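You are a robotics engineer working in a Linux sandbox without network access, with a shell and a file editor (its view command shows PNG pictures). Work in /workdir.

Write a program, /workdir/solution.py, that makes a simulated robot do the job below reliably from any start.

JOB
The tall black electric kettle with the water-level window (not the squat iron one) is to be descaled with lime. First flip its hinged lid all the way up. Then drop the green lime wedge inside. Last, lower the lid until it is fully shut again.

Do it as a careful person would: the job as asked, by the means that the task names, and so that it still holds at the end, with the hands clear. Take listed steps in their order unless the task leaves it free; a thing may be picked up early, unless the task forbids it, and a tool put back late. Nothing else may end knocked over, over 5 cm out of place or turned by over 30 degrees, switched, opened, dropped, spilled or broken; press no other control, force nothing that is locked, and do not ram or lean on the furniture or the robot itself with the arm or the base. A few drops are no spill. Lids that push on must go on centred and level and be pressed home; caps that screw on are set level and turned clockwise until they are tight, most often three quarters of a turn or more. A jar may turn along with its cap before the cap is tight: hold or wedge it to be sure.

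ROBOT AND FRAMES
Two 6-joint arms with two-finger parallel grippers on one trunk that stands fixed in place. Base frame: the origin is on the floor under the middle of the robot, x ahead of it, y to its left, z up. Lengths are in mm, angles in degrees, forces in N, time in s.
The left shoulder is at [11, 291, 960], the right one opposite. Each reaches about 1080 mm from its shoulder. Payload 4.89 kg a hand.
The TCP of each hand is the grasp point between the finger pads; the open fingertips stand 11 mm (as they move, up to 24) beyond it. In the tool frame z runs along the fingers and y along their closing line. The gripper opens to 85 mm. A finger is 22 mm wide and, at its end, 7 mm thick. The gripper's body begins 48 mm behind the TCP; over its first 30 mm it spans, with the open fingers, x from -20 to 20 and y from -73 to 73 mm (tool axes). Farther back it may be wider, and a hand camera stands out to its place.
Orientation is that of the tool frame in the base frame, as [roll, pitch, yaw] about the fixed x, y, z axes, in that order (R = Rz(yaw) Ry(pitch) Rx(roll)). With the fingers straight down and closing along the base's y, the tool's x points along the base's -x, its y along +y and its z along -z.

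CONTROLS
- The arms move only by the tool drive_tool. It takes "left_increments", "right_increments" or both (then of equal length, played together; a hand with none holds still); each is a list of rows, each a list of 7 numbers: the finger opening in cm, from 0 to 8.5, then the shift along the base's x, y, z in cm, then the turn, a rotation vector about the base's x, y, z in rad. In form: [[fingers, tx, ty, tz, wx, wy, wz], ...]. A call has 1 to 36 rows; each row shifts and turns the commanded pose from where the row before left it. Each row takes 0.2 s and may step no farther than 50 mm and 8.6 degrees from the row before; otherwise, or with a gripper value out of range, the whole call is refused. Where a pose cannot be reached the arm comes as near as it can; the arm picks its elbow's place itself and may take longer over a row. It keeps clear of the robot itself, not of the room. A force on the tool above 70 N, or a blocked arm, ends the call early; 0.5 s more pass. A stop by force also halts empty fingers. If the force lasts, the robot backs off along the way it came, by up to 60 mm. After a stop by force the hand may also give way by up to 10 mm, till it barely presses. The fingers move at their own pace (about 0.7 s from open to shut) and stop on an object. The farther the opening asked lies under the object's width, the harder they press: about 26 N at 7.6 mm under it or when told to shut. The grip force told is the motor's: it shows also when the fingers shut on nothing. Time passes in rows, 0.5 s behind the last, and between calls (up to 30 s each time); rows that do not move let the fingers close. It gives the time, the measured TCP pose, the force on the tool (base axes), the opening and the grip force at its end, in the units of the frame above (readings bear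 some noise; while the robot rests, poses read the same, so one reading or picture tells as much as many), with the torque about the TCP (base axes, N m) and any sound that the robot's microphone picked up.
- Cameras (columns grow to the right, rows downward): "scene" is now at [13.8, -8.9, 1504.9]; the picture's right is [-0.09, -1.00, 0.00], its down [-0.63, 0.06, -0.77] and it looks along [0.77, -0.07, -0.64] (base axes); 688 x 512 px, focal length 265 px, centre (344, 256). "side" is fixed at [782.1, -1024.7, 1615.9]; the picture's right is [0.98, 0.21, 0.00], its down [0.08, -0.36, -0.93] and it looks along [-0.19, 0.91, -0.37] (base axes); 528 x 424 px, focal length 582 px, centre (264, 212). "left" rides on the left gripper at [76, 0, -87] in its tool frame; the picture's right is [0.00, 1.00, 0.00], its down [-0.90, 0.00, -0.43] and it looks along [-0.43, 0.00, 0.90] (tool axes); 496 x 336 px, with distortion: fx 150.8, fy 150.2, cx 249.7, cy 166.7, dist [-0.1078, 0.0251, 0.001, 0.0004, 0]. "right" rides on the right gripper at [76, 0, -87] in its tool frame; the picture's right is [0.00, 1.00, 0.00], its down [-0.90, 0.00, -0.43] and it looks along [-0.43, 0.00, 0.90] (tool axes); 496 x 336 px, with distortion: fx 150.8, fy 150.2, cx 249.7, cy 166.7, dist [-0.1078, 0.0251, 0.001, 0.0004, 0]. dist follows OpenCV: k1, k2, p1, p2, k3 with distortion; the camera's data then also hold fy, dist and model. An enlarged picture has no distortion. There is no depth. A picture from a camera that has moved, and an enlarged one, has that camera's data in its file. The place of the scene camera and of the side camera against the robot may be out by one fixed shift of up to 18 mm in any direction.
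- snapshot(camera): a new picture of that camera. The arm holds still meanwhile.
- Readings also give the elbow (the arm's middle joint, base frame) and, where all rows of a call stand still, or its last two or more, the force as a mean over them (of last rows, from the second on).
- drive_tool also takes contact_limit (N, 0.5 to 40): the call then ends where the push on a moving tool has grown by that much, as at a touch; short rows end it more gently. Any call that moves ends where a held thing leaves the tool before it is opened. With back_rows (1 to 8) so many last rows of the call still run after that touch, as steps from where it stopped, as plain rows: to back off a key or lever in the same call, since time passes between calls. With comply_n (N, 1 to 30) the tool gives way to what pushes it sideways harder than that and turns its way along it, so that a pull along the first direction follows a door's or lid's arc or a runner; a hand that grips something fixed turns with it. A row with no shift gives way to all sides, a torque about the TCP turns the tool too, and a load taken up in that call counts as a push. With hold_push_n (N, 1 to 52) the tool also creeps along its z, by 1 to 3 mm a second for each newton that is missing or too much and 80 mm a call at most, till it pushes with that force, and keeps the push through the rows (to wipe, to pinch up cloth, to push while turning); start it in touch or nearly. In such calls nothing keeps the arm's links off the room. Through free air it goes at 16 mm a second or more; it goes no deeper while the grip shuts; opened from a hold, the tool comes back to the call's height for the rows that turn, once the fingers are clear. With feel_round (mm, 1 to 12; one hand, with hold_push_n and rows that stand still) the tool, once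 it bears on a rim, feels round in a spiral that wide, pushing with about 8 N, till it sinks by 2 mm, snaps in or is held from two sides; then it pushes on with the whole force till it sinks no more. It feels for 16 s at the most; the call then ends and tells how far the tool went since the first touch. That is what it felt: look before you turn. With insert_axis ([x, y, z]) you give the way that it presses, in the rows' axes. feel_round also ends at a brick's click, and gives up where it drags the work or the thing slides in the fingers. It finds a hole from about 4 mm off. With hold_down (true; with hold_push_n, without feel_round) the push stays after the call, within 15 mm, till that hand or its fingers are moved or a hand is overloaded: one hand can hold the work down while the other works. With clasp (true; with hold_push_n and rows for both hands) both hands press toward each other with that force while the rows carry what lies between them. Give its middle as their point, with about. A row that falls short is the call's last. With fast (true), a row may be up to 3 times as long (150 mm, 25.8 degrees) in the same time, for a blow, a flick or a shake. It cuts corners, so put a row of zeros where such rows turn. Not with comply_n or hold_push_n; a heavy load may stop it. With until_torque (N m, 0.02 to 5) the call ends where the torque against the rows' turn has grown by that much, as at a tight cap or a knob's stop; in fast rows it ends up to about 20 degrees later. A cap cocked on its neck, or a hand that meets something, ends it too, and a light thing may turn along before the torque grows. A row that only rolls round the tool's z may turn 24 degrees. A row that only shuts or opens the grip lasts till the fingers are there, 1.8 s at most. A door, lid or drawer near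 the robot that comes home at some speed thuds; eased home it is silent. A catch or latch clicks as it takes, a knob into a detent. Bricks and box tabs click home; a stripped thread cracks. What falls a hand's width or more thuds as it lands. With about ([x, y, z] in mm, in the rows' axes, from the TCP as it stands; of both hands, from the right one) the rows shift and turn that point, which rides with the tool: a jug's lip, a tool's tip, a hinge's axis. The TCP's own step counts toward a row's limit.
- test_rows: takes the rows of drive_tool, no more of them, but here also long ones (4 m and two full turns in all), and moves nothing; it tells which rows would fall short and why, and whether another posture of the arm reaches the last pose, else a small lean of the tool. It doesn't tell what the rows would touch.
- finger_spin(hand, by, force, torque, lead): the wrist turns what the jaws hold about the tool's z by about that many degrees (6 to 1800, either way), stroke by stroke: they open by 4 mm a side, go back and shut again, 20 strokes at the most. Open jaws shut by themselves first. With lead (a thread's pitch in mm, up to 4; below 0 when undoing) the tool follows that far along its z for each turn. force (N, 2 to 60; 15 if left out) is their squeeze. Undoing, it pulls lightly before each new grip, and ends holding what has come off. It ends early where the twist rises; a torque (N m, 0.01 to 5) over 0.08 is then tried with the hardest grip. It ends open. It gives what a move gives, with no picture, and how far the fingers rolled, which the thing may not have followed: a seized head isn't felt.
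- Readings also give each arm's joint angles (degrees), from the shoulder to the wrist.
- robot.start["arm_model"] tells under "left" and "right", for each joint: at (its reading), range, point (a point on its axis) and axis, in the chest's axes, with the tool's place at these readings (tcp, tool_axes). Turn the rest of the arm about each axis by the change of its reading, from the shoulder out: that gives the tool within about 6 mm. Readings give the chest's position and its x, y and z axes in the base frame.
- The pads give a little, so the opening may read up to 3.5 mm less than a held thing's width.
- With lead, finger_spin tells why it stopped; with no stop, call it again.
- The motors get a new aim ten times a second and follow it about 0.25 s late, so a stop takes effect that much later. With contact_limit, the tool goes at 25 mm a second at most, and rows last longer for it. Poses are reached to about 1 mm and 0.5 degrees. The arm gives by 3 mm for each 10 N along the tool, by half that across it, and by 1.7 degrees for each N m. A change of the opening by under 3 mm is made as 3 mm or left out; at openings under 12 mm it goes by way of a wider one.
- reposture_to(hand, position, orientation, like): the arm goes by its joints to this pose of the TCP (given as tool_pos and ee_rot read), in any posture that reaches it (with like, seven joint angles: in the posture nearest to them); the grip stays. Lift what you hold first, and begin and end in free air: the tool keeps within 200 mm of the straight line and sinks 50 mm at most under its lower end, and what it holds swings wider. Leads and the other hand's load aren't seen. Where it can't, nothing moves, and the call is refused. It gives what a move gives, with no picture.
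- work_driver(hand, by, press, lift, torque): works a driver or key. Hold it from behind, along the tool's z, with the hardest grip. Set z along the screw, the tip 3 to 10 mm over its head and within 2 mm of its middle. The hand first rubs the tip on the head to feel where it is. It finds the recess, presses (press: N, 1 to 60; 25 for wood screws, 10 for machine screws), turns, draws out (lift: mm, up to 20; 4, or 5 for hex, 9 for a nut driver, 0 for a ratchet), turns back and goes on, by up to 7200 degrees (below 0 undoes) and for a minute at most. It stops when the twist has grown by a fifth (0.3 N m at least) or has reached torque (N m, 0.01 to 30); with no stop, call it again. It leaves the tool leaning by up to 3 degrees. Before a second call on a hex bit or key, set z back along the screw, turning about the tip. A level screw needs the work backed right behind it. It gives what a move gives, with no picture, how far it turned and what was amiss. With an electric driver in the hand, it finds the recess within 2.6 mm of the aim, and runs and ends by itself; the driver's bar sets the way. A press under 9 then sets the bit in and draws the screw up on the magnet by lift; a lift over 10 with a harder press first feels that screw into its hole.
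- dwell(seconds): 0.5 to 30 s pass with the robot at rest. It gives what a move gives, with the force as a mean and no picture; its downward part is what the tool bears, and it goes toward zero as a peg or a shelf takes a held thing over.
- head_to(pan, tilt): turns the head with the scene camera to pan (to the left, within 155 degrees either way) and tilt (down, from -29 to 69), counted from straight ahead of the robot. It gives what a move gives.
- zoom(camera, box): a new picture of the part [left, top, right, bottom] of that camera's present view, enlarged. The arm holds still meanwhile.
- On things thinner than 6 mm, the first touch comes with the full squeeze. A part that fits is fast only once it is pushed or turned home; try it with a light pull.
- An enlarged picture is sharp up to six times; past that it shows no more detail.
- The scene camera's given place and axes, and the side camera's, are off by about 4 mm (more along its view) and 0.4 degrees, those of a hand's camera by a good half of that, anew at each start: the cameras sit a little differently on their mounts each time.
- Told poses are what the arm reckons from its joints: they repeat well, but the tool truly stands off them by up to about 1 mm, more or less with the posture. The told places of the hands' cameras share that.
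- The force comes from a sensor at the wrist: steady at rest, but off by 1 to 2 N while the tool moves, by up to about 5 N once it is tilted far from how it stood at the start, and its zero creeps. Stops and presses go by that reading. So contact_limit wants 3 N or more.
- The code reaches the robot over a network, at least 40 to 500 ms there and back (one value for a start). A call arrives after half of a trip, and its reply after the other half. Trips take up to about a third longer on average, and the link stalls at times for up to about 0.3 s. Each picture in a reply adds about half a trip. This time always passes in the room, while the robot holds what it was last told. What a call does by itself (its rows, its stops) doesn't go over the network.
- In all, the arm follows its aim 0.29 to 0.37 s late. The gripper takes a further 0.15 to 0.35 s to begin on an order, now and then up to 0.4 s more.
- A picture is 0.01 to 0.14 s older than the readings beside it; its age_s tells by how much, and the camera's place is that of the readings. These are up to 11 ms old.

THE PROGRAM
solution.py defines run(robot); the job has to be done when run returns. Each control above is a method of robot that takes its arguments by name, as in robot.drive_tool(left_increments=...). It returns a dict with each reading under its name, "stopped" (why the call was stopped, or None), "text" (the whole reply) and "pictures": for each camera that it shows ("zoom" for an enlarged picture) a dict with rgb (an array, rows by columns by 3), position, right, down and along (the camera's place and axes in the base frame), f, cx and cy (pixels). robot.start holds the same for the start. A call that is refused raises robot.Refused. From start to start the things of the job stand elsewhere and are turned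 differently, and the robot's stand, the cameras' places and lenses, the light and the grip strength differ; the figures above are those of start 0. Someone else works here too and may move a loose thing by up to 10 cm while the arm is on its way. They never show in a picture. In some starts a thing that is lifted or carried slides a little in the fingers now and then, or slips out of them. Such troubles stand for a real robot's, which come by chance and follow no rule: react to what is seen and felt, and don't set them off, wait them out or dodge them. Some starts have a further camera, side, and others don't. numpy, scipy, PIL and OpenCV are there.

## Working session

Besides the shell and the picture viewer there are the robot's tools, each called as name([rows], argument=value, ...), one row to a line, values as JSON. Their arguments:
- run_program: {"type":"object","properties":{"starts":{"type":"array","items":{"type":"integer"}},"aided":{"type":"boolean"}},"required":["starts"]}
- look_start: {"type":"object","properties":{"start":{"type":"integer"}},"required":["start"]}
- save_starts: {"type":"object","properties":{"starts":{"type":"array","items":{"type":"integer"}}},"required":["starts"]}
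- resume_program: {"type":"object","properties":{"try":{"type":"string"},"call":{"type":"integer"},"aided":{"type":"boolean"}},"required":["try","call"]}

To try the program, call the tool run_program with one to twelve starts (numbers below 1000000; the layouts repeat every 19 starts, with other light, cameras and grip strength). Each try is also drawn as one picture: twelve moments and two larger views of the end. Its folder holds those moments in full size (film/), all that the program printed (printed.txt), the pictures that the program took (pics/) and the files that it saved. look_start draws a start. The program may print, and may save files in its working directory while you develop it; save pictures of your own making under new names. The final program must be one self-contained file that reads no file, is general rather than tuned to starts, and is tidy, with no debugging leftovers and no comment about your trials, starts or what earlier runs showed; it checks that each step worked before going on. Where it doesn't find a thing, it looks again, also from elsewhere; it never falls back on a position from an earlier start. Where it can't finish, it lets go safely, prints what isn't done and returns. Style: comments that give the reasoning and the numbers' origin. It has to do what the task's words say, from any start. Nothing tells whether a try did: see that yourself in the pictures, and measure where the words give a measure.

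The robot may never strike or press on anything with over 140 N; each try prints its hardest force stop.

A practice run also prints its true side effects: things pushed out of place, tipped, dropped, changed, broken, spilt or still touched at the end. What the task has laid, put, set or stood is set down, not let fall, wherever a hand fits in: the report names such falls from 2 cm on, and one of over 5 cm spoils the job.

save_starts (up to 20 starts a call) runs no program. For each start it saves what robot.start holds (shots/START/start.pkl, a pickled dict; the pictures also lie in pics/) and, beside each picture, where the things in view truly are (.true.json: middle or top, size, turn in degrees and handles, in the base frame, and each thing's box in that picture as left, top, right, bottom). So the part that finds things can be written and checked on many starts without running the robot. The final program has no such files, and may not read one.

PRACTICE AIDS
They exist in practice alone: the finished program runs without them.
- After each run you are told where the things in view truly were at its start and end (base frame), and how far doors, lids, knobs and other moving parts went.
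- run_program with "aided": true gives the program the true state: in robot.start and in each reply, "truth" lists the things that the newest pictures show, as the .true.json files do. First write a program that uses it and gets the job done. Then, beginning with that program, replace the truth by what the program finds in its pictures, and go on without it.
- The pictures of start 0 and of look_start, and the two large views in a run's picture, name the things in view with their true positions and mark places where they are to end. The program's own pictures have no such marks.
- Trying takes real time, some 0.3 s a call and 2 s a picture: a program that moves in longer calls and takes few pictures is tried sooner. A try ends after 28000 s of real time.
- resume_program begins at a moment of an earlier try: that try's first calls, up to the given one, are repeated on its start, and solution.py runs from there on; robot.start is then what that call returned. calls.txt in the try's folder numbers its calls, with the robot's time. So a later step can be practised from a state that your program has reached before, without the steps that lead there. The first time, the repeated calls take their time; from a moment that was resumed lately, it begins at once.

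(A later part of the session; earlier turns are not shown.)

View /workdir/dev/m.png

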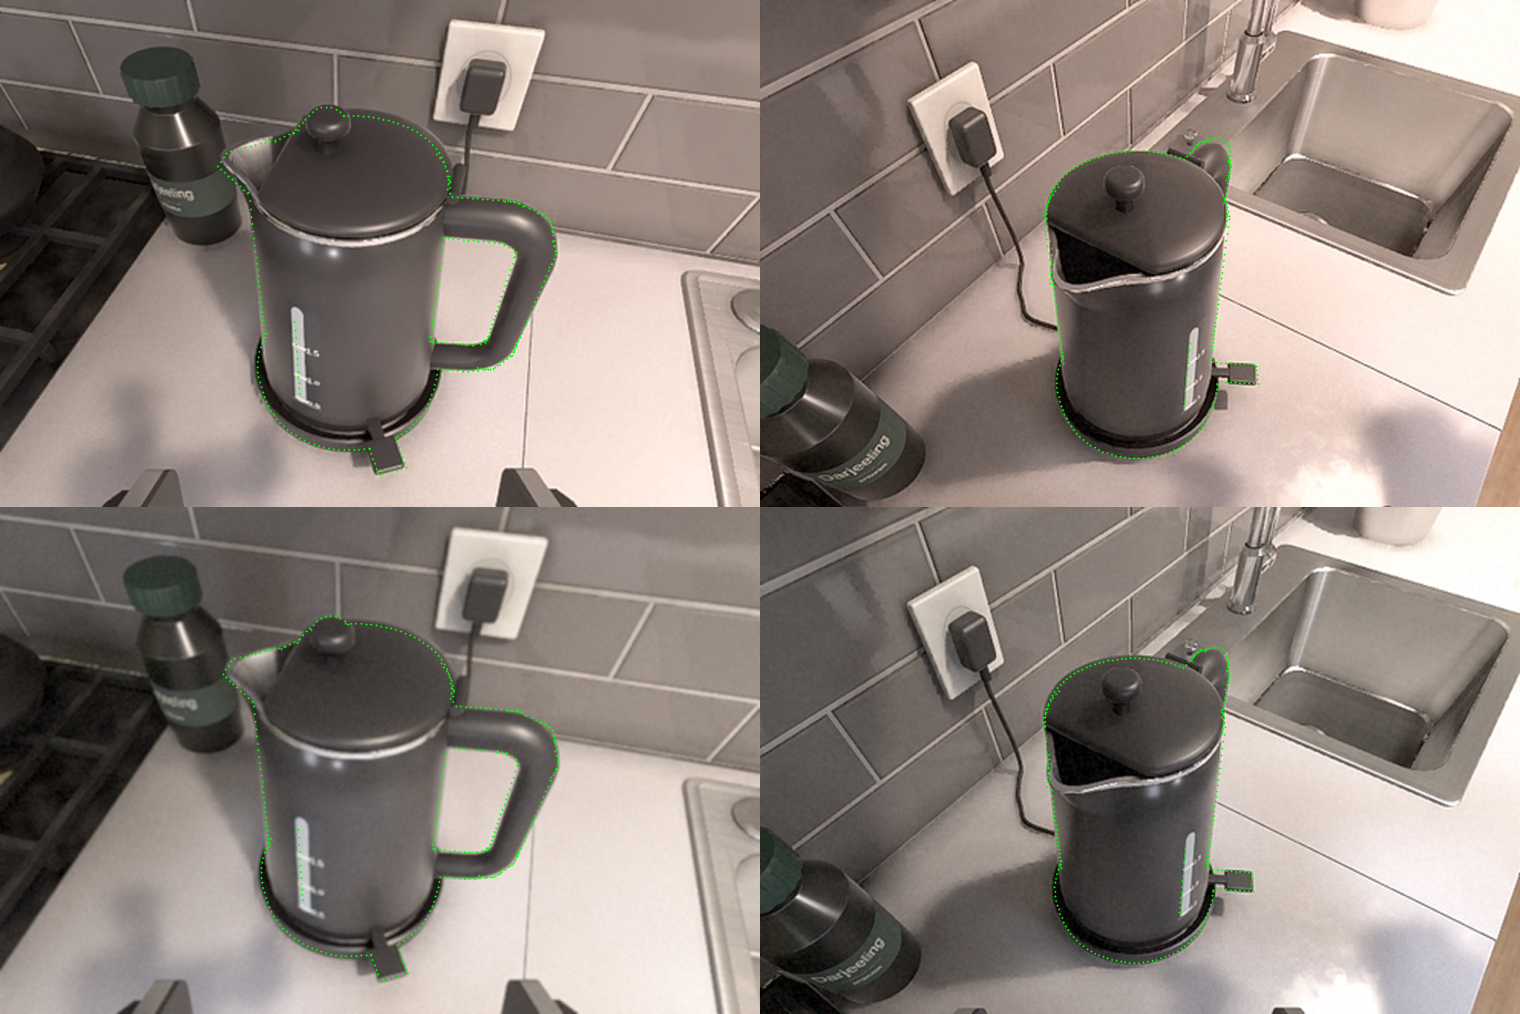

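```bash
cd /workdir; ls; ls src dev runs; cat src/a_head.py src/b_shapes.py src/c_vision.py
```

```text
dev
pics
runs
shots
solution.py
src
start0
dev:
base.py
e1.py
e2.py
e3.py
e4.py
e5.py
e6.py
e7.py
k2.py
kin.py
m.png
m.py
m2.py
model0.py
mont.py
ov.py
ov0.png
ov1.png
ov2.png
ov3.png
ov4.png
sides.png
t1.py
u.py

runs:
002_start0
003_start0
004_start0
005_start0
006_start0
007_start0
008_start0
009_start0
010_start0
010_start11
010_start13
010_start15
010_start17
010_start18
010_start2
010_start3
010_start6
010_start9

src:
a_head.py
b_shapes.py
c_vision.py
"""Descale the electric kettle: flip its lid up, drop the lime wedge in, shut the lid.

The lid's catch holds more than the kettle weighs, so one hand presses on the spout while the
other takes the lid's knob and swings it about the hinge. The first hand then fetches the wedge
and lets it go in the kettle's mouth, and the second lowers the lid and presses it home.

Things are found by fitting their known shapes to the pictures. Lengths are in mm, angles in
degrees and forces in N; places are in the base frame unless a comment names another.
"""
import itertools

import cv2
import numpy as np
from scipy import ndimage, optimize
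from scipy.spatial import cKDTree
from scipy.spatial.transform import Rotation

X, Y, UP = np.eye(3)


class Trouble(Exception):
    """A step did not work out; the text says what was seen or felt."""


def turn(axis, degrees):
    return Rotation.from_rotvec(np.asarray(axis, float) * np.radians(degrees)).as_matrix()


def rotvec(matrix):
    return Rotation.from_matrix(matrix).as_rotvec()


def norm(vectors):
    return np.linalg.norm(vectors, axis=-1)


def pointing(yaw, pitch):
    """The tool's axes with the fingers `pitch` below level, heading `yaw`, closing level.

    The hand's camera is then underneath, which keeps the last joint near the middle of its range.
    """
    return turn(UP, yaw) @ turn(Y, pitch + 90)


# ---------------------------------------------------------------------------------------- shapes
# The kettle's own frame has its origin on the worktop under its axis, x along the hinge and y
# toward the spout. Its sizes were triangulated from close pictures of the hand cameras.
RIM = 212.0                             # height of the rim
HINGE = np.array([0.0, -62.0, 215.0])
KNOB = np.array([0.0, 13.0, 238.0])     # middle of the knob's head, lid shut
KNOB_WIDTH = 24.0
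LID_UP = 82.0                           # where the lid meets its stop
WINDOW_BEARING = 160.5                  # of the water-level window, from x
WEDGE = np.array([27.0, 26.0, 25.0])    # half axes of the lime, of which the wedge is a quarter


def ring(radius, z, y=0.0, n=40):
    a = np.linspace(0, 2 * np.pi, n, endpoint=False)
    return np.c_[radius * np.cos(a), y + radius * np.sin(a), np.full(n, z)]


def tube(a, b, radius):
    """A rod with round ends."""
    ball = np.vstack([ring(radius * np.cos(e), radius * np.sin(e), n=12)
                      for e in np.radians(range(-75, 76, 30))])
    return np.vstack([ball + a, ball + b])


def body_radius(z):
    return np.interp(z, [16, RIM], [78, 60.5])


def lid_parts(angle):
    """The domed lid, cut off straight at the spout, and its knob, swung up by `angle`."""
    dome = np.vstack([ring(59, 214), ring(57, 218), ring(40, 223), ring(15, 226)])
    dome[:, 1] = np.minimum(dome[:, 1], 42)
    knob = np.vstack([ring(r, z, KNOB[1], 16) for r, z in ((9, 232), (12, 236), (12, 242), (8, 246))])
    return [(part - HINGE) @ turn(X, angle).T + HINGE for part in (dome, knob)]


def kettle_parts(lid=0.0):
    """Convex point sets whose union is the kettle on its base."""
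    base = np.vstack([ring(88, 1), ring(88, 22)])
    body = np.vstack([ring(body_radius(z), z) for z in (16, RIM)])
    spout = np.array([[-8, 81, RIM], [8, 81, RIM], [-30, 52, RIM], [30, 52, RIM], [0, 62, 185]])
    switch = np.array([[x, y, 38] for x in (80, 127) for y in (-12, 12)]) @ turn(UP, 210).T
    grip = np.array([[0, y, z] for y, z in ((-62, 195), (-98, 198), (-114, 193), (-122, 178),
                                            (-129, 84), (-123, 67), (-108, 59), (-76, 53))])
    handle = [tube(a, b, 12) for a, b in zip(grip, grip[1:])]
    return [base, body, spout, switch, *handle, *lid_parts(lid)]


def window_line(offset=0.0):
    """Points up the middle of the water-level window, or `offset` to one side of it."""
    z = np.linspace(60, 145, 12)
    r = body_radius(z)
    a = np.radians(WINDOW_BEARING) + offset / r
    return np.c_[r * np.cos(a), r * np.sin(a), z]


def wedge_points(on_skin):
    """The wedge about its middle on the worktop, long in x: on a cut face, or rocking on its skin."""
    a, b = np.meshgrid(np.radians(np.linspace(0, 180, 25)), np.radians(np.linspace(0, 90, 9)))
    points = np.c_[np.cos(a).ravel(), (np.sin(a) * np.cos(b)).ravel(), (np.sin(a) * np.sin(b)).ravel()]
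    points = points * WEDGE @ turn(X, 225 if on_skin else 0).T
    return points - [0, (points[:, 1].min() + points[:, 1].max()) / 2, points[:, 2].min()]


def placed(points, pose):
    """Points of a thing's own frame in the base frame; a pose is (x, y, z, yaw)."""
    return np.asarray(points, float) @ turn(UP, pose[3]).T + pose[:3]


# ---------------------------------------------------------------------------------------- seeing
WORKTOP = 915.0     # the standard height; only the first guess, the fit and a touch correct it
SEARCHED = (350, 1100, -600, 600)   # x and y limits of what the arms could reach on a worktop


def project(picture, points):
    """Pixel places of base-frame points."""
    d = np.asarray(points, float) - picture["position"]
    depth = np.maximum(d @ picture["along"], 1.0)
    x, y = d @ picture["right"] / depth, d @ picture["down"] / depth
    scale = picture["f"]
    if picture.get("dist") is not None:
        r2 = x * x + y * y
        scale = scale * (1 + picture["dist"][0] * r2 + picture["dist"][1] * r2 * r2)
    return np.stack([picture["cx"] + scale * x, picture["cy"] + scale * y], axis=-1)


def sample(image, pixels, outside=None):
    return ndimage.map_coordinates(image, [pixels[..., 1], pixels[..., 0]], order=1,
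                                   mode="nearest" if outside is None else "constant",
                                   cval=outside or 0.0)


def log_grey(picture, blur):
    """Log brightness: differences in it are ratios, whatever the light. The 12 damps the grain."""
    return cv2.GaussianBlur(np.log(picture["rgb"].mean(axis=2, dtype=np.float32) + 12), (0, 0), blur)


def pixels_per_mm(picture, point):
    return picture["f"] / ((point - picture["position"]) @ picture["along"])


def outline(parts, pose, picture, spacing=4.0):
    """Points (own frame) on the outline that the parts' union shows, with its outward normals."""
    hulls, found = [], []
    for part in parts:
        pixels = project(picture, placed(part, pose))
        order = cv2.convexHull(pixels.astype(np.float32), returnPoints=False).ravel()
        corners = pixels[order]
        edges = np.roll(corners, -1, axis=0) - corners
        normals = np.c_[edges[:, 1], -edges[:, 0]] / np.maximum(norm(edges), 1e-9)[:, None]
        hulls.append((normals, (normals * corners).sum(axis=1)))
        loop = part[np.r_[order, order[0]]]
        run = np.r_[0, np.cumsum(norm(edges))]
        at = np.arange(0, run[-1], spacing * pixels_per_mm(picture, pose[:3] + 120 * UP))
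        found.append((np.column_stack([np.interp(at, run, c) for c in loop.T]),
                      normals[np.searchsorted(run, at, side="right") - 1]))
    points, normals = (np.vstack(each) for each in zip(*found))
    beyond = project(picture, placed(points, pose)) + 2 * normals
    hidden = np.any([(beyond @ n.T < limit).all(axis=1) for n, limit in hulls], axis=0)
    return points[~hidden], normals[~hidden]


def edge_meter(parts, pose, picture, blur):
    """A function of the pose: how well (-1 to 1) the outline of these dark parts lies on edges.

    `blur` (mm) sets how far off an edge still counts. A step of a quarter in brightness counts
    almost as much as a larger one, so that glare and the bright worktop don't outvote the rest.
    """
    points, normals = outline(parts, pose, picture)
    width = max(0.8, blur * pixels_per_mm(picture, pose[:3] + 120 * UP))
    grey = log_grey(picture, width)

    def meter(at):
        pixels = project(picture, placed(points, at))
        step = sample(grey, pixels + width * normals) - sample(grey, pixels - width * normals)
        return np.mean(step / (np.abs(step) + 0.25))
    return meter


def window_meter(picture, pose, blur):
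    """A function of the pose: how much the window's pale stripe stands out from the black wall."""
    grey = log_grey(picture, max(0.7, blur * pixels_per_mm(picture, pose[:3] + 120 * UP)))
    lines = np.array([window_line(offset) for offset in (0, -18, 18)])

    def meter(at):
        middle, left, right = sample(grey, project(picture, placed(lines, at)))
        return np.mean(middle - np.maximum(left, right))
    return meter


def faces_window(picture, pose):
    middle = placed(window_line()[6], pose)
    outward = turn(UP, pose[3] + WINDOW_BEARING) @ X
    sight = (picture["position"] - middle) * [1, 1, 0]
    return outward @ sight > 0.5 * norm(sight)


def fit_kettle(pictures, pose, lid=0.0, free=(0, 1, 2, 3), blurs=(8, 4, 2, 1)):
    """Refine the pose's `free` entries from coarse to fine. Gives the pose and its edge score."""
    pose, free, parts = np.array(pose, float), list(free), kettle_parts(lid)
    for blur in blurs:
        edges = [edge_meter(parts, pose, picture, blur) for picture in pictures]
        windows = [window_meter(picture, pose, max(blur, 3)) for picture in pictures
                   if faces_window(picture, pose)]

        def misfit(values):
            pose[free] = values
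            return -sum(m(pose) for m in edges) - 0.1 * sum(m(pose) for m in windows)
        simplex = pose[free] + 1.5 * blur * np.eye(len(free) + 1, len(free), -1)
        pose[free] = optimize.minimize(misfit, pose[free], method="Nelder-Mead", options={
            "initial_simplex": simplex, "xatol": 0.1, "fatol": 1e-4}).x
    return pose, np.mean([m(pose) for m in edges])


def tall_dark_places(picture, count=3):
    """Places on the worktop where something kettle-sized is dark with bright worktop round its foot."""
    grey = log_grey(picture, 1.0)
    x, y = np.meshgrid(np.arange(*SEARCHED[:2], 10.0), np.arange(*SEARCHED[2:], 10.0))
    feet = np.stack([x, y, np.full_like(x, WORKTOP)], axis=-1)
    away = (feet - picture["position"]) * [1, 1, 0]
    away /= norm(away)[..., None]
    across = np.cross(UP, away)

    def seen(spots):
        return np.array([sample(grey, project(picture, feet + a * away + b * across + z * UP))
                         for a, b, z in spots])
    # The upper quartile, so that the whole shape has to be dark but for the window and glints.
    inside = np.percentile(seen([(0, b, z) for b in (-50, -25, 0, 25, 50) for z in (-30, 20, 80, 140, 200)]),
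                           75, axis=0)
    around = [seen(spots).mean(axis=0) for spots in (
        [(-110, b, 0) for b in (-40, 0, 40)],
        [(0, 100, z) for z in (-30, 20, 70)], [(0, -100, z) for z in (-30, 20, 70)])]
    score = (np.min(around, axis=0) + np.mean(around, axis=0)) / 2 - inside
    peaks = (score == ndimage.maximum_filter(score, 15)) & (score > 0.3)
    return feet[peaks][np.argsort(-score[peaks])[:count]]


def recognise_kettle(picture, foot):
    """The kettle's pose if the thing at `foot` has its outline and its window, else None."""
    pose, _ = fit_kettle([picture], [*foot, 0], free=(0, 1), blurs=(12, 6))
    parts, poses = kettle_parts(), [np.r_[pose[:3], yaw] for yaw in range(-180, 180, 10)]
    pose = max(poses, key=lambda p: edge_meter(parts, p, picture, 5)(p))
    pose, score = fit_kettle([picture], pose, free=(0, 1, 3), blurs=(6, 3, 1.5))
    window = window_meter(picture, pose, 3)(pose)
    return pose, score, window, faces_window(picture, pose)
```

```bash
cd /workdir; cat dev/base.py dev/u.py dev/t1.py dev/mont.py; cat dev/e7.py
```

```text
import numpy as np, cv2
from scipy.spatial.transform import Rotation as Rot
np.set_printoptions(precision=1,suppress=True,linewidth=200)
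def rv(v): return Rot.from_rotvec(v).as_matrix()
def aim(yaw,pitch,roll=0):
    R=np.array([[0,0,1],[0,-1,0],[1,0,0]],float).T
    return rv([0,0,np.radians(yaw)])@rv([0,np.radians(pitch),0])@R@rv([0,0,np.radians(roll)])
class Hand:
    def __init__(s,robot,side):
        s.robot=robot;s.side=side;s.r=robot.start;s.gap=s.r[side+'_finger_gap'] if s.r[side+'_finger_force']<5 else 0
        s.gap=min(85,s.gap)
    @property
    def p(s): return np.array(s.r[s.side+'_tool_pos'])
    @property
    def R(s): return Rot.from_euler('xyz',s.r[s.side+'_ee_rot'],degrees=True).as_matrix()
    def log(s,tag=''):
        r=s.r;k=s.side
        tr={t['name']:t for t in r.get('truth',[])}
        print(tag,r['t'],s.p,r[k+'_ee_rot'],'F',r[k+'_wrist_force'],r[k+'_torque'],'gap',r[k+'_finger_gap'],r[k+'_finger_force'],'q6',r[k+'_joint angles'][-1],r['stopped'],'lid',tr.get('kettle lid',{}).get('now'),tr.get('kettle',{}).get('centre'),tr.get('kettle',{}).get('tilt'),[l for l in r['text'].split('\n') if 'sound' in l or 'heard' in l])
    def rows(s,rows,**kw):
        for i in range(0,len(rows),36):
            s.r=s.robot.drive_tool(**{s.side+'_increments':rows[i:i+36]},**kw)
            if s.r['stopped']:break
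        return s.r
    def path(s,poses,gap=None,step=35,turn=8,**kw):
        if gap is not None:s.gap=gap
        p0,R0=s.p,s.R;rows=[]
        for p,R in poses:
            p=np.array(p,float)
            w=Rot.from_matrix(R@R0.T).as_rotvec();n=max(1,int(np.ceil(max(np.linalg.norm(p-p0)/step,np.degrees(np.linalg.norm(w))/turn))))
            rows+=[[s.gap/10,*((p-p0)/n/10).tolist(),*(w/n).tolist()]]*n;p0,R0=p,R
        return s.rows(rows,**kw)
    def go(s,p,R=None,**kw): return s.path([(p,s.R if R is None else R)],**kw)
    def grip(s,gap,n=1):
        s.gap=gap;return s.rows([[gap/10,0,0,0,0,0,0]]*n)
class Kin:
    K=[0,1,3,4,5,6]
    def __init__(s,m,chest=(0,0,960)):
        k=s.K
        s.at=np.array(m['at'])[k];s.rng=np.array(m['range'])[k];s.pt=np.array(m['point'])[k]+chest;s.ax=np.array(m['axis'])[k]
        s.tcp=np.array(m['tcp'])+chest;s.R=np.array(m['tool_axes']).T
    def fk(s,q):
        R=np.eye(3);t=np.zeros(3);P=[];A=[]
        for i in range(6):
            P.append(R@s.pt[i]+t);A.append(R@s.ax[i])
            r=rv(s.ax[i]*np.radians(q[i]-s.at[i]));t=t+R@(s.pt[i]-r@s.pt[i]);R=R@r
        return R@s.tcp+t,R@s.R,np.array(P),np.array(A)
    def ik(s,p,R,q):
        q=np.array(q,float)
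        for _ in range(60):
            c,Rc,P,A=s.fk(q)
            e=np.r_[p-c,300*Rot.from_matrix(R@Rc.T).as_rotvec()]
            if np.linalg.norm(e)<.3:break
            J=np.vstack([np.cross(A,c-P).T,300*A.T])
            dq=np.linalg.solve(J.T@J+100*np.eye(6),J.T@e)
            q+=np.degrees(dq*min(1,.3/np.abs(dq).max()))
        return q,np.linalg.norm(e)
    def solve(s,p,R):
        q=np.array([15,20,75,110,90,0.]);c,Rc,_,_=s.fk(q)
        q[5]=min(range(-180,180,30),key=lambda a:Rot.from_matrix(R@s.fk(np.r_[q[:5],a])[1].T).magnitude())
        q,e=s.ik(p,R,q);q[5]=(q[5]+180)%360-180
        return q,e
def swing(h,p,R,gap=None):
    K=Kin(h.robot.start['arm_model'][h.side]) if 'arm_model' in h.robot.start else None
    q0=np.array(h.r[h.side+'_joint angles'])[K.K];q1,e=K.solve(np.array(p,float),R);print('swing',q0,q1,e)
    assert e<2 and abs(q1[5])<174
    n=int(np.abs(q1-q0).max()/7)+2
    return h.path([K.fk(q0+(q1-q0)*k/n)[:2] for k in range(1,n)]+[(p,R)],gap=gap,step=48,turn=8.4)
import pickle,json,numpy as np,cv2,glob,os
def load(s): return pickle.load(open(f'/workdir/shots/{s}/start.pkl','rb'))
def truth(s): return {t['name']:t for t in json.load(open(f'/workdir/shots/{s}/pics/000_scene.true.json'))['things']}
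def pic(path):
    p=json.load(open(path.replace('.png','.json')))
    p={k:(np.array(v) if isinstance(v,list) else v) for k,v in p.items()}
    p['rgb']=cv2.imread(path)[...,::-1].copy()
    return p
def ray(p,u,v):
    if 'dist' in p and p['dist'] is not None:
        K=np.array([[p['f'],0,p['cx']],[0,p['fy'],p['cy']],[0,0,1]])
        x,y=cv2.undistortPoints(np.array([[[u,v]]],float),K,np.array(p['dist'],float))[0,0]
    else: x,y=(u-p['cx'])/p['f'],(v-p['cy'])/p['f']
    d=p['along']+x*p['right']+y*p['down']
    return p['position'],d/np.linalg.norm(d)
def onz(p,u,v,z):
    o,d=ray(p,u,v); return o+d*(z-o[2])/d[2]
def onx(p,u,v,x):
    o,d=ray(p,u,v); return o+d*(x-o[0])/d[0]
def tri(rays):
    A=0;b=0
    for o,d in rays:
        M=np.eye(3)-np.outer(d,d);A=A+M;b=b+M@o
    X=np.linalg.solve(A,b)
    return X,[round(float(np.linalg.norm(np.cross(X-o,d))),1) for o,d in rays]
np.set_printoptions(precision=1,suppress=True)
import sys,time
from u import *
from mont import mont
exec(''.join(open(f'../src/{n}.py').read() for n in('a_head','b_shapes','c_vision')))
def true_pose(s): return np.r_[np.array(truth(s%19)['kettle lid']['pivot'])+[0,62,-215],0]
def draw(p,pose,lid=0,k=2):
    im=cv2.resize((255*(p['rgb'][...,::-1]/255.)**.7).astype(np.uint8),None,fx=k,fy=k,interpolation=cv2.INTER_CUBIC)
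    pts,n=outline(kettle_parts(lid),pose,p)
    for u in project(p,placed(np.vstack([pts,window_line()]),pose)): cv2.circle(im,tuple(int(round(v)) for v in (u+.5)*k-.5),1,(0,255,0),-1)
    return im
if __name__=='__main__':
  ims=[]
  for s in(0,2,11):
    P=[pic(f) for f in sorted(glob.glob(f'../runs/010_start{s}/pics/*zoom.png'))];tp=true_pose(s)
    for name,ps in(('r',P[2:3]),('l',P[3:4]),('rl',P[2:4])):
        t=time.time();q,sc=fit_kettle(ps,tp+[10,-10,8,3]);print(s,name,q-tp,round(sc,2),round(time.time()-t,1))
    if s!=2: ims+=[draw(p,q) for p in P[2:4]]
  mont(ims,'m.png',2,760)
  for s in range(19):
    p=load(s)['pictures']['scene'];t=time.time();F=tall_dark_places(p);tp=true_pose(s)
    print(s,[(r[0]-tp,round(float(r[1]),2),round(float(r[2]),2)) for r in [recognise_kettle(p,f) for f in F]],round(time.time()-t,1))
import sys,cv2,numpy as np
def mont(files,out,cols=3,w=520):
    ims=[]
    for f in files:
        im=cv2.imread(f) if isinstance(f,str) else f
        im=cv2.resize(im,(w,int(im.shape[0]*w/im.shape[1])),interpolation=cv2.INTER_AREA)
        if isinstance(f,str): cv2.putText(im,'/'.join(f.replace('/pics','').split('/')[-2:])[:-4],(4,14),0,.45,(0,255,255),1)
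        ims.append(im)
    H=max(i.shape[0] for i in ims);ims=[np.pad(i,((0,H-i.shape[0]),(0,0),(0,0))) for i in ims]
    while len(ims)%cols:ims.append(np.zeros_like(ims[0]))
    cv2.imwrite(out,np.vstack([np.hstack(ims[i:i+cols]) for i in range(0,len(ims),cols)]))
if __name__=='__main__':
    mont(sys.argv[3:],'/workdir/dev/m.png',int(sys.argv[1]),int(sys.argv[2]))
def project(pic,X):
    d=np.array(X)-pic['position'];z=d@pic['along'];x=(d@pic['right'])/z;y=(d@pic['down'])/z
    k=pic.get('dist');s=1 if k is None else 1+k[0]*(x*x+y*y)+k[1]*(x*x+y*y)**2
    return np.array([pic['cx']+pic['f']*x*s,pic['cy']+pic['f']*y*s]).T
def zoom_on(robot,cam,X,m=6):
    pic=robot.snapshot(camera=cam)['pictures'][cam];uv=project(pic,X);H,W=pic['rgb'].shape[:2]
    lo=np.maximum(uv.min(0)-m,0);hi=np.minimum(uv.max(0)+m,[W,H])
    return robot.zoom(camera=cam,box=[int(v) for v in (*lo,*hi)])
def run(robot):
    T={t['name']:t for t in robot.start['truth']}
    o=np.array(T['kettle lid']['pivot'])+[0,62,-215];c=np.array(T['lime wedge']['centre'])
    box=o+np.array([[x,y,z] for x in(-90,90) for y in(-140,90) for z in (0,240)])
    h=Hand(robot,'right');l=Hand(robot,'left')
    swing(l,[380,380,1230],aim(-45,45));h.r=l.r
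    swing(h,[380,-380,1230],aim(20,45));robot.head_to(pan=0,tilt=38)
    zoom_on(robot,'scene',box)
    zoom_on(robot,'scene',np.array([c-50,c+50,c+[50,-50,0],c-[50,-50,0]]))
    swing(h,o+[-210,-50,260],aim(15,35));h.grip(85);zoom_on(robot,'right',box);l.r=h.r
    swing(l,o+[-130,190,270],aim(-55,40));l.grip(85);zoom_on(robot,'left',box)
```

```bash
cd /workdir; cat dev/e5.py; echo ------; cat dev/e6.py; echo -----; cat runs/008_start0/printed.txt | cut -c1-260 | tail -50; cat shots/0/pics/000_scene.true.json | head -c 3000
```

```text
import pickle
def run(robot):
    T={t['name']:t for t in robot.start['truth']}
    robot.start['arm_model']=MODEL
    pv=np.array([770,-44,1130.]);o=pv+[0,62,-215]
    l=Hand(robot,'left');h=Hand(robot,'right')
    c=np.array(T['lime wedge']['centre']);yaw=T['lime wedge']['yaw']
    R=aim(yaw+180-180,90)
    l.go(l.p+[-150,0,0])
    swing(l,c+[0,0,110],R,gap=50);l.log('over')
    robot.snapshot(camera='left');robot.zoom(camera='left',box=[175,110,325,260])
    l.go([c[0],c[1],915+32],R);l.log('near')
    l.go([c[0],c[1],915+10],R,step=2,contact_limit=4);l.log('touch')
    l.go(l.p+[0,0,5]);robot.zoom(camera='left',box=[175,150,325,300])
    l.grip(0);l.log('grip');robot.zoom(camera='left',box=[175,150,325,300]);robot.zoom(camera='side',box=[180,265,310,365])
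    l.go(l.p+[0,0,40],step=10);l.log('lift');print(l.r['truth']);robot.zoom(camera='left',box=[175,150,325,300]);robot.zoom(camera='side',box=[180,245,310,345])
    l.go([l.p[0],l.p[1]+60,1180])
    D=aim(-40,55)
    swing(l,o+[-130,110,275],D);l.log('pre');robot.snapshot(camera='left')
    l.go(o+[0,5,265]-10*D[:,2],D,step=20);l.log('above');robot.snapshot(camera='left')
    l.go(o+[0,5,200]-10*D[:,2],D,step=5,contact_limit=5);l.log('in');robot.zoom(camera='left',box=[150,120,350,300]);robot.snapshot(camera='side')
    l.grip(45);l.log('drop');print(l.r['text']);print(l.r['truth']);robot.zoom(camera='left',box=[150,120,350,300])
    l.go(l.p+[0,0,60],step=15);robot.zoom(camera='left',box=[150,80,350,260])
    l.go(l.p+[-150,150,0]);l.log('off')
    h.r=l.r
    h.go(h.p+60*h.R[:,2],step=10);h.grip(0);h.log('regrip')
    p0,R0=h.p,h.R;a0=0
    def to(a):
        nonlocal a0
        rows=[];n=int(np.ceil(abs(a-a0)/3))
        for k in range(n):
            b0,b1=np.radians([a0+(a-a0)*k/n,a0+(a-a0)*(k+1)/n])
            rows.append([0,*((rv([b1,0,0])-rv([b0,0,0]))@(p0-pv)/10).tolist(),b1-b0,0,0])
        a0=a;h.rows(rows);h.log(str(a))
    for a in [-20,-50,-70,-76,-78,-80,-82,-84]: to(a)
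    for k in range(7):
        h.rows([[0,0,0,-.1,0,0,0]]*2);h.log('press')
    print(h.r['text'])
    h.rows([[0,0,0,.1,0,0,0]]*14);h.log('unload')
    h.grip(45);h.go(h.p-80*h.R[:,2]);h.log('end')
------
def run(robot):
    h=Hand(robot,'right');l=Hand(robot,'left')
    l.go([300,400,1320]);h.r=l.r
    robot.head_to(pan=0,tilt=10)
    for yaw,gap in((180,85),(90,85),(0,50),(0,0)):
        h.go([480,0,1370],aim(yaw,90),gap=gap);h.grip(gap);h.log()
        pic=robot.snapshot(camera='scene')['pictures']['scene']
        d=h.p+[0,0,110]-pic['position'];z=d@pic['along'];u=pic['cx']+pic['f']*(d@pic['right'])/z;v=pic['cy']+pic['f']*(d@pic['down'])/z
        r=190*pic['f']/z
        robot.zoom(camera='scene',box=[int(u-r),int(v-r),int(u+r),int(v+r)])
-----
right_finger_gap: 45.5
right_finger_force: 0.1
right_joint angles: [11.2, 29.0, 0.0, 105.3, 233.7, 75.2, -96.9]
right_elbow: [261.0, -373.1, 1332.0]
left joints allow a turn about the tool's z of: [330.0, -10.0]
chest position: [0.1, 0.1, 960.0]
chest axes: [[1.0, 0.0, 0.0], [0.0, 1.0, 0.0], [0.0, 0.0, 1.0]]
head pan, tilt: [-5.1, 39.5]
heard: thud
[{'name': 'kettle lid', 'centre': [771.0, -36.0, 1187.0], 'handles': [[771.0, -57.0, 1207.0]], 'moves': 'turns', 'axis': [1.0, 0.0, 0.0], 'pivot': [771.0, -44.0, 1130.0], 'now': 81.9, 'shut_open': [0.0, 82.0]}, {'name': 'lime wedge', 'centre': [803.0, 18.0, 95
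off 102.2 [ 615.5  177.7 1183.6] [-179.9, -35.2, -40.2] F [-1.5, -0.7, -0.7] [0.04, -0.22, 0.15] gap 45.1 0.0 q6 147.6 None lid 81.9 [771.0, -14.0, 1029.0] 0 []
regrip 106.5 [ 762.8  -65.8 1205.7] [-80.6, -9.2, -65.4] F [-5.6, -4.5, 7.1] [-0.32, 0.36, 0.4] gap 23.7 25.5 q6 -97.1 None lid 82.0 [771.0, -14.0, 1029.0] 0 []
-20 108.7 [ 762.6  -38.5 1208.6] [-89.7, -27.3, -62.4] F [-4.7, -4.4, 9.8] [-0.34, 0.32, 0.35] gap 23.7 26.1 q6 -117.2 None lid 61.9 [771.0, -14.0, 1029.0] 0 []
-50 111.4 [ 762.6    0.  1194.9] [-112.2, -52.2, -47.5] F [-4.7, -3.0, 5.1] [-0.21, 0.24, 0.38] gap 23.7 26.1 q6 -145.4 None lid 31.6 [771.0, -15.0, 1029.0] 0 []
-70 113.6 [ 762.7   19.2 1175.4] [-144.1, -63.8, -20.1] F [-3.9, -2.6, 4.5] [-0.06, 0.21, 0.41] gap 23.7 25.6 q6 -162.0 None lid 11.3 [771.0, -15.0, 1029.0] 0 []
-76 114.7 [ 762.8   23.8 1168.5] [-157.4, -65.4, -8.3] F [-2.9, -3.6, 3.4] [-0.03, 0.36, 0.37] gap 23.7 26.3 q6 -166.4 None lid 5.4 [771.0, -15.0, 1029.0] 0 []
-78 115.7 [ 762.7   25.2 1166.2] [-162.1, -65.5, -4.0] F [-3.5, -3.2, 3.1] [0.02, 0.23, 0.42] gap 23.7 25.7 q6 -167.9 None lid 3.4 [771.0, -15.0, 1029.0] 0 []
-80 116.6 [ 762.6   25.9 1164.9] [-166.2, -65.8, -0.3] F [-3.2, -4.1, 5.8] [0.25, 0.29, 0.34] gap 23.7 26.2 q6 -169.3 None lid 2.5 [771.0, -15.0, 1029.0] 0 []
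-82 117.5 [ 762.7   26.3 1164.1] [-170.5, -65.9, 3.4] F [-2.5, -7.2, 10.5] [0.15, 0.22, 0.38] gap 23.7 25.7 q6 -170.6 None lid 2.1 [771.0, -15.0, 1029.0] 0 []
-84 118.5 [ 762.7   26.9 1163.6] [-176.0, -66.0, 8.3] F [-1.7, -7.6, 12.7] [0.1, 0.25, 0.32] gap 23.7 25.6 q6 -172.3 None lid 2.0 [771.0, -15.0, 1029.0] 0 []
press 119.6 [ 762.6   27.  1163.4] [-176.4, -66.1, 8.6] F [-1.0, -7.4, 16.2] [0.0, 0.17, 0.5] gap 23.7 26.0 q6 -172.4 None lid 1.8 [771.0, -15.0, 1029.0] 0 []
press 120.8 [ 762.6   27.8 1161.3] [-176.7, -66.2, 8.9] F [-1.0, -6.5, 16.1] [-0.03, 0.04, 0.37] gap 23.7 25.7 q6 -172.5 None lid 0.4 [771.0, -15.0, 1029.0] 0 ['heard: click']
press 121.9 [ 762.6   27.8 1160.7] [-176.4, -66.3, 8.6] F [0.0, -5.3, 18.4] [0.02, 0.05, 0.39] gap 23.7 25.8 q6 -172.5 None lid -0.0 [771.0, -15.0, 1029.0] 0 []
press 123.1 [ 762.5   27.8 1160.6] [-176.1, -66.5, 8.3] F [1.0, -4.8, 22.0] [0.09, -0.01, 0.4] gap 23.7 25.7 q6 -172.4 None lid -0.0 [771.0, -15.0, 1029.0] 0 []
press 124.2 [ 762.5   27.8 1159.7] [-175.9, -66.6, 8.2] F [-1.1, -4.7, 24.0] [0.09, 0.03, 0.37] gap 23.7 26.0 q6 -172.4 None lid -0.0 [771.0, -15.0, 1029.0] 0 []
press 125.4 [ 762.6   27.8 1158.4] [-175.9, -66.7, 8.2] F [-0.9, -4.2, 24.7] [0.05, 0.06, 0.33] gap 23.7 25.6 q6 -172.4 None lid -0.0 [771.0, -15.0, 1029.0] 0 []
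press 126.5 [ 762.5   27.8 1158.2] [-175.9, -66.9, 8.2] F [0.5, -3.8, 28.6] [0.01, 0.04, 0.34] gap 23.7 26.7 q6 -172.5 None lid -0.0 [771.0, -15.0, 1029.0] 0 []
t: 126.5
left_tool_pos: [614.9, 177.3, 1183.9]
left_ee_rot: [-179.9, -35.1, -40.2]
left_wrist_force: [-1.5, -0.7, -0.8]
left_torque: [0.04, -0.24, 0.14]
left_finger_gap: 45.1
left_finger_force: 0.1
left_joint angles: [2.4, -2.8, 0.0, 100.4, 126.6, 69.4, 147.6]
left_elbow: [38.9, 413.9, 1384.1]
right_tool_pos: [762.5, 27.8, 1158.2]
right_ee_rot: [-175.9, -66.9, 8.2]
right_wrist_force: [0.5, -3.8, 28.6]
right_torque: [0.01, 0.04, 0.34]
right_finger_gap: 23.7
right_finger_force: 26.7
right_joint angles: [27.1, 30.8, 0.0, 83.9, 181.0, 103.3, -172.5]
right_elbow: [251.0, -315.1, 1325.0]
right joints allow a turn about the tool's z of: [340.0, 0.0]
chest position: [-0.4, -0.0, 960.0]
chest axes: [[1.0, 0.0, 0.0005], [0.0, 1.0, 0.0001], [-0.0005, -0.0001, 1.0]]
head pan, tilt: [-5.1, 39.5]
unload 130.1 [ 762.5   28.3 1158.3] [-176.7, -65.6, 8.8] F [-5.0, -5.1, 4.2] [0.03, 0.13, 0.25] gap 23.7 25.8 q6 -172.3 None lid -0.0 [771.0, -14.0, 1029.0] 0 []
end 132.8 [ 691.9   12.7 1191.5] [-176.6, -65.4, 9.1] F [-2.6, -3.0, 3.5] [0.06, 0.26, 0.4] gap 45.5 0.1 q6 -171.6 None lid -0.0 [771.0, -14.0, 1029.0] 0 []
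{"time_s": 0.0, "things": [{"name": "kettle lid", "centre": [771.0, 14.0, 1130.0], "handles": [[770.0, 31.0, 1153.0]], "moves": "turns", "axis": [1.0, 0.0, 0.0], "pivot": [770.0, -44.0, 1130.0], "now": -0.0, "shut_open": [0.0, 82.0], "box": [298, 180, 334, 199]}, {"name": "lime wedge", "centre": [491.0, 24.0, 928.0], "size": [54.0, 26.0, 25.0], "yaw": -126.0, "tilt": 0, "foot_top_z": [915.0, 940.0], "box": [309, 297, 327, 311]}, {"name": "kettle", "centre": [770.0, -14.0, 1029.0], "size": [219.0, 156.0, 196.0], "yaw": -90.0, "tilt": 0, "foot_top_z": [931.0, 1127.0], "handles": [[770.0, -107.0, 1044.0]], "box": [286, 185, 356, 255]}]}
```

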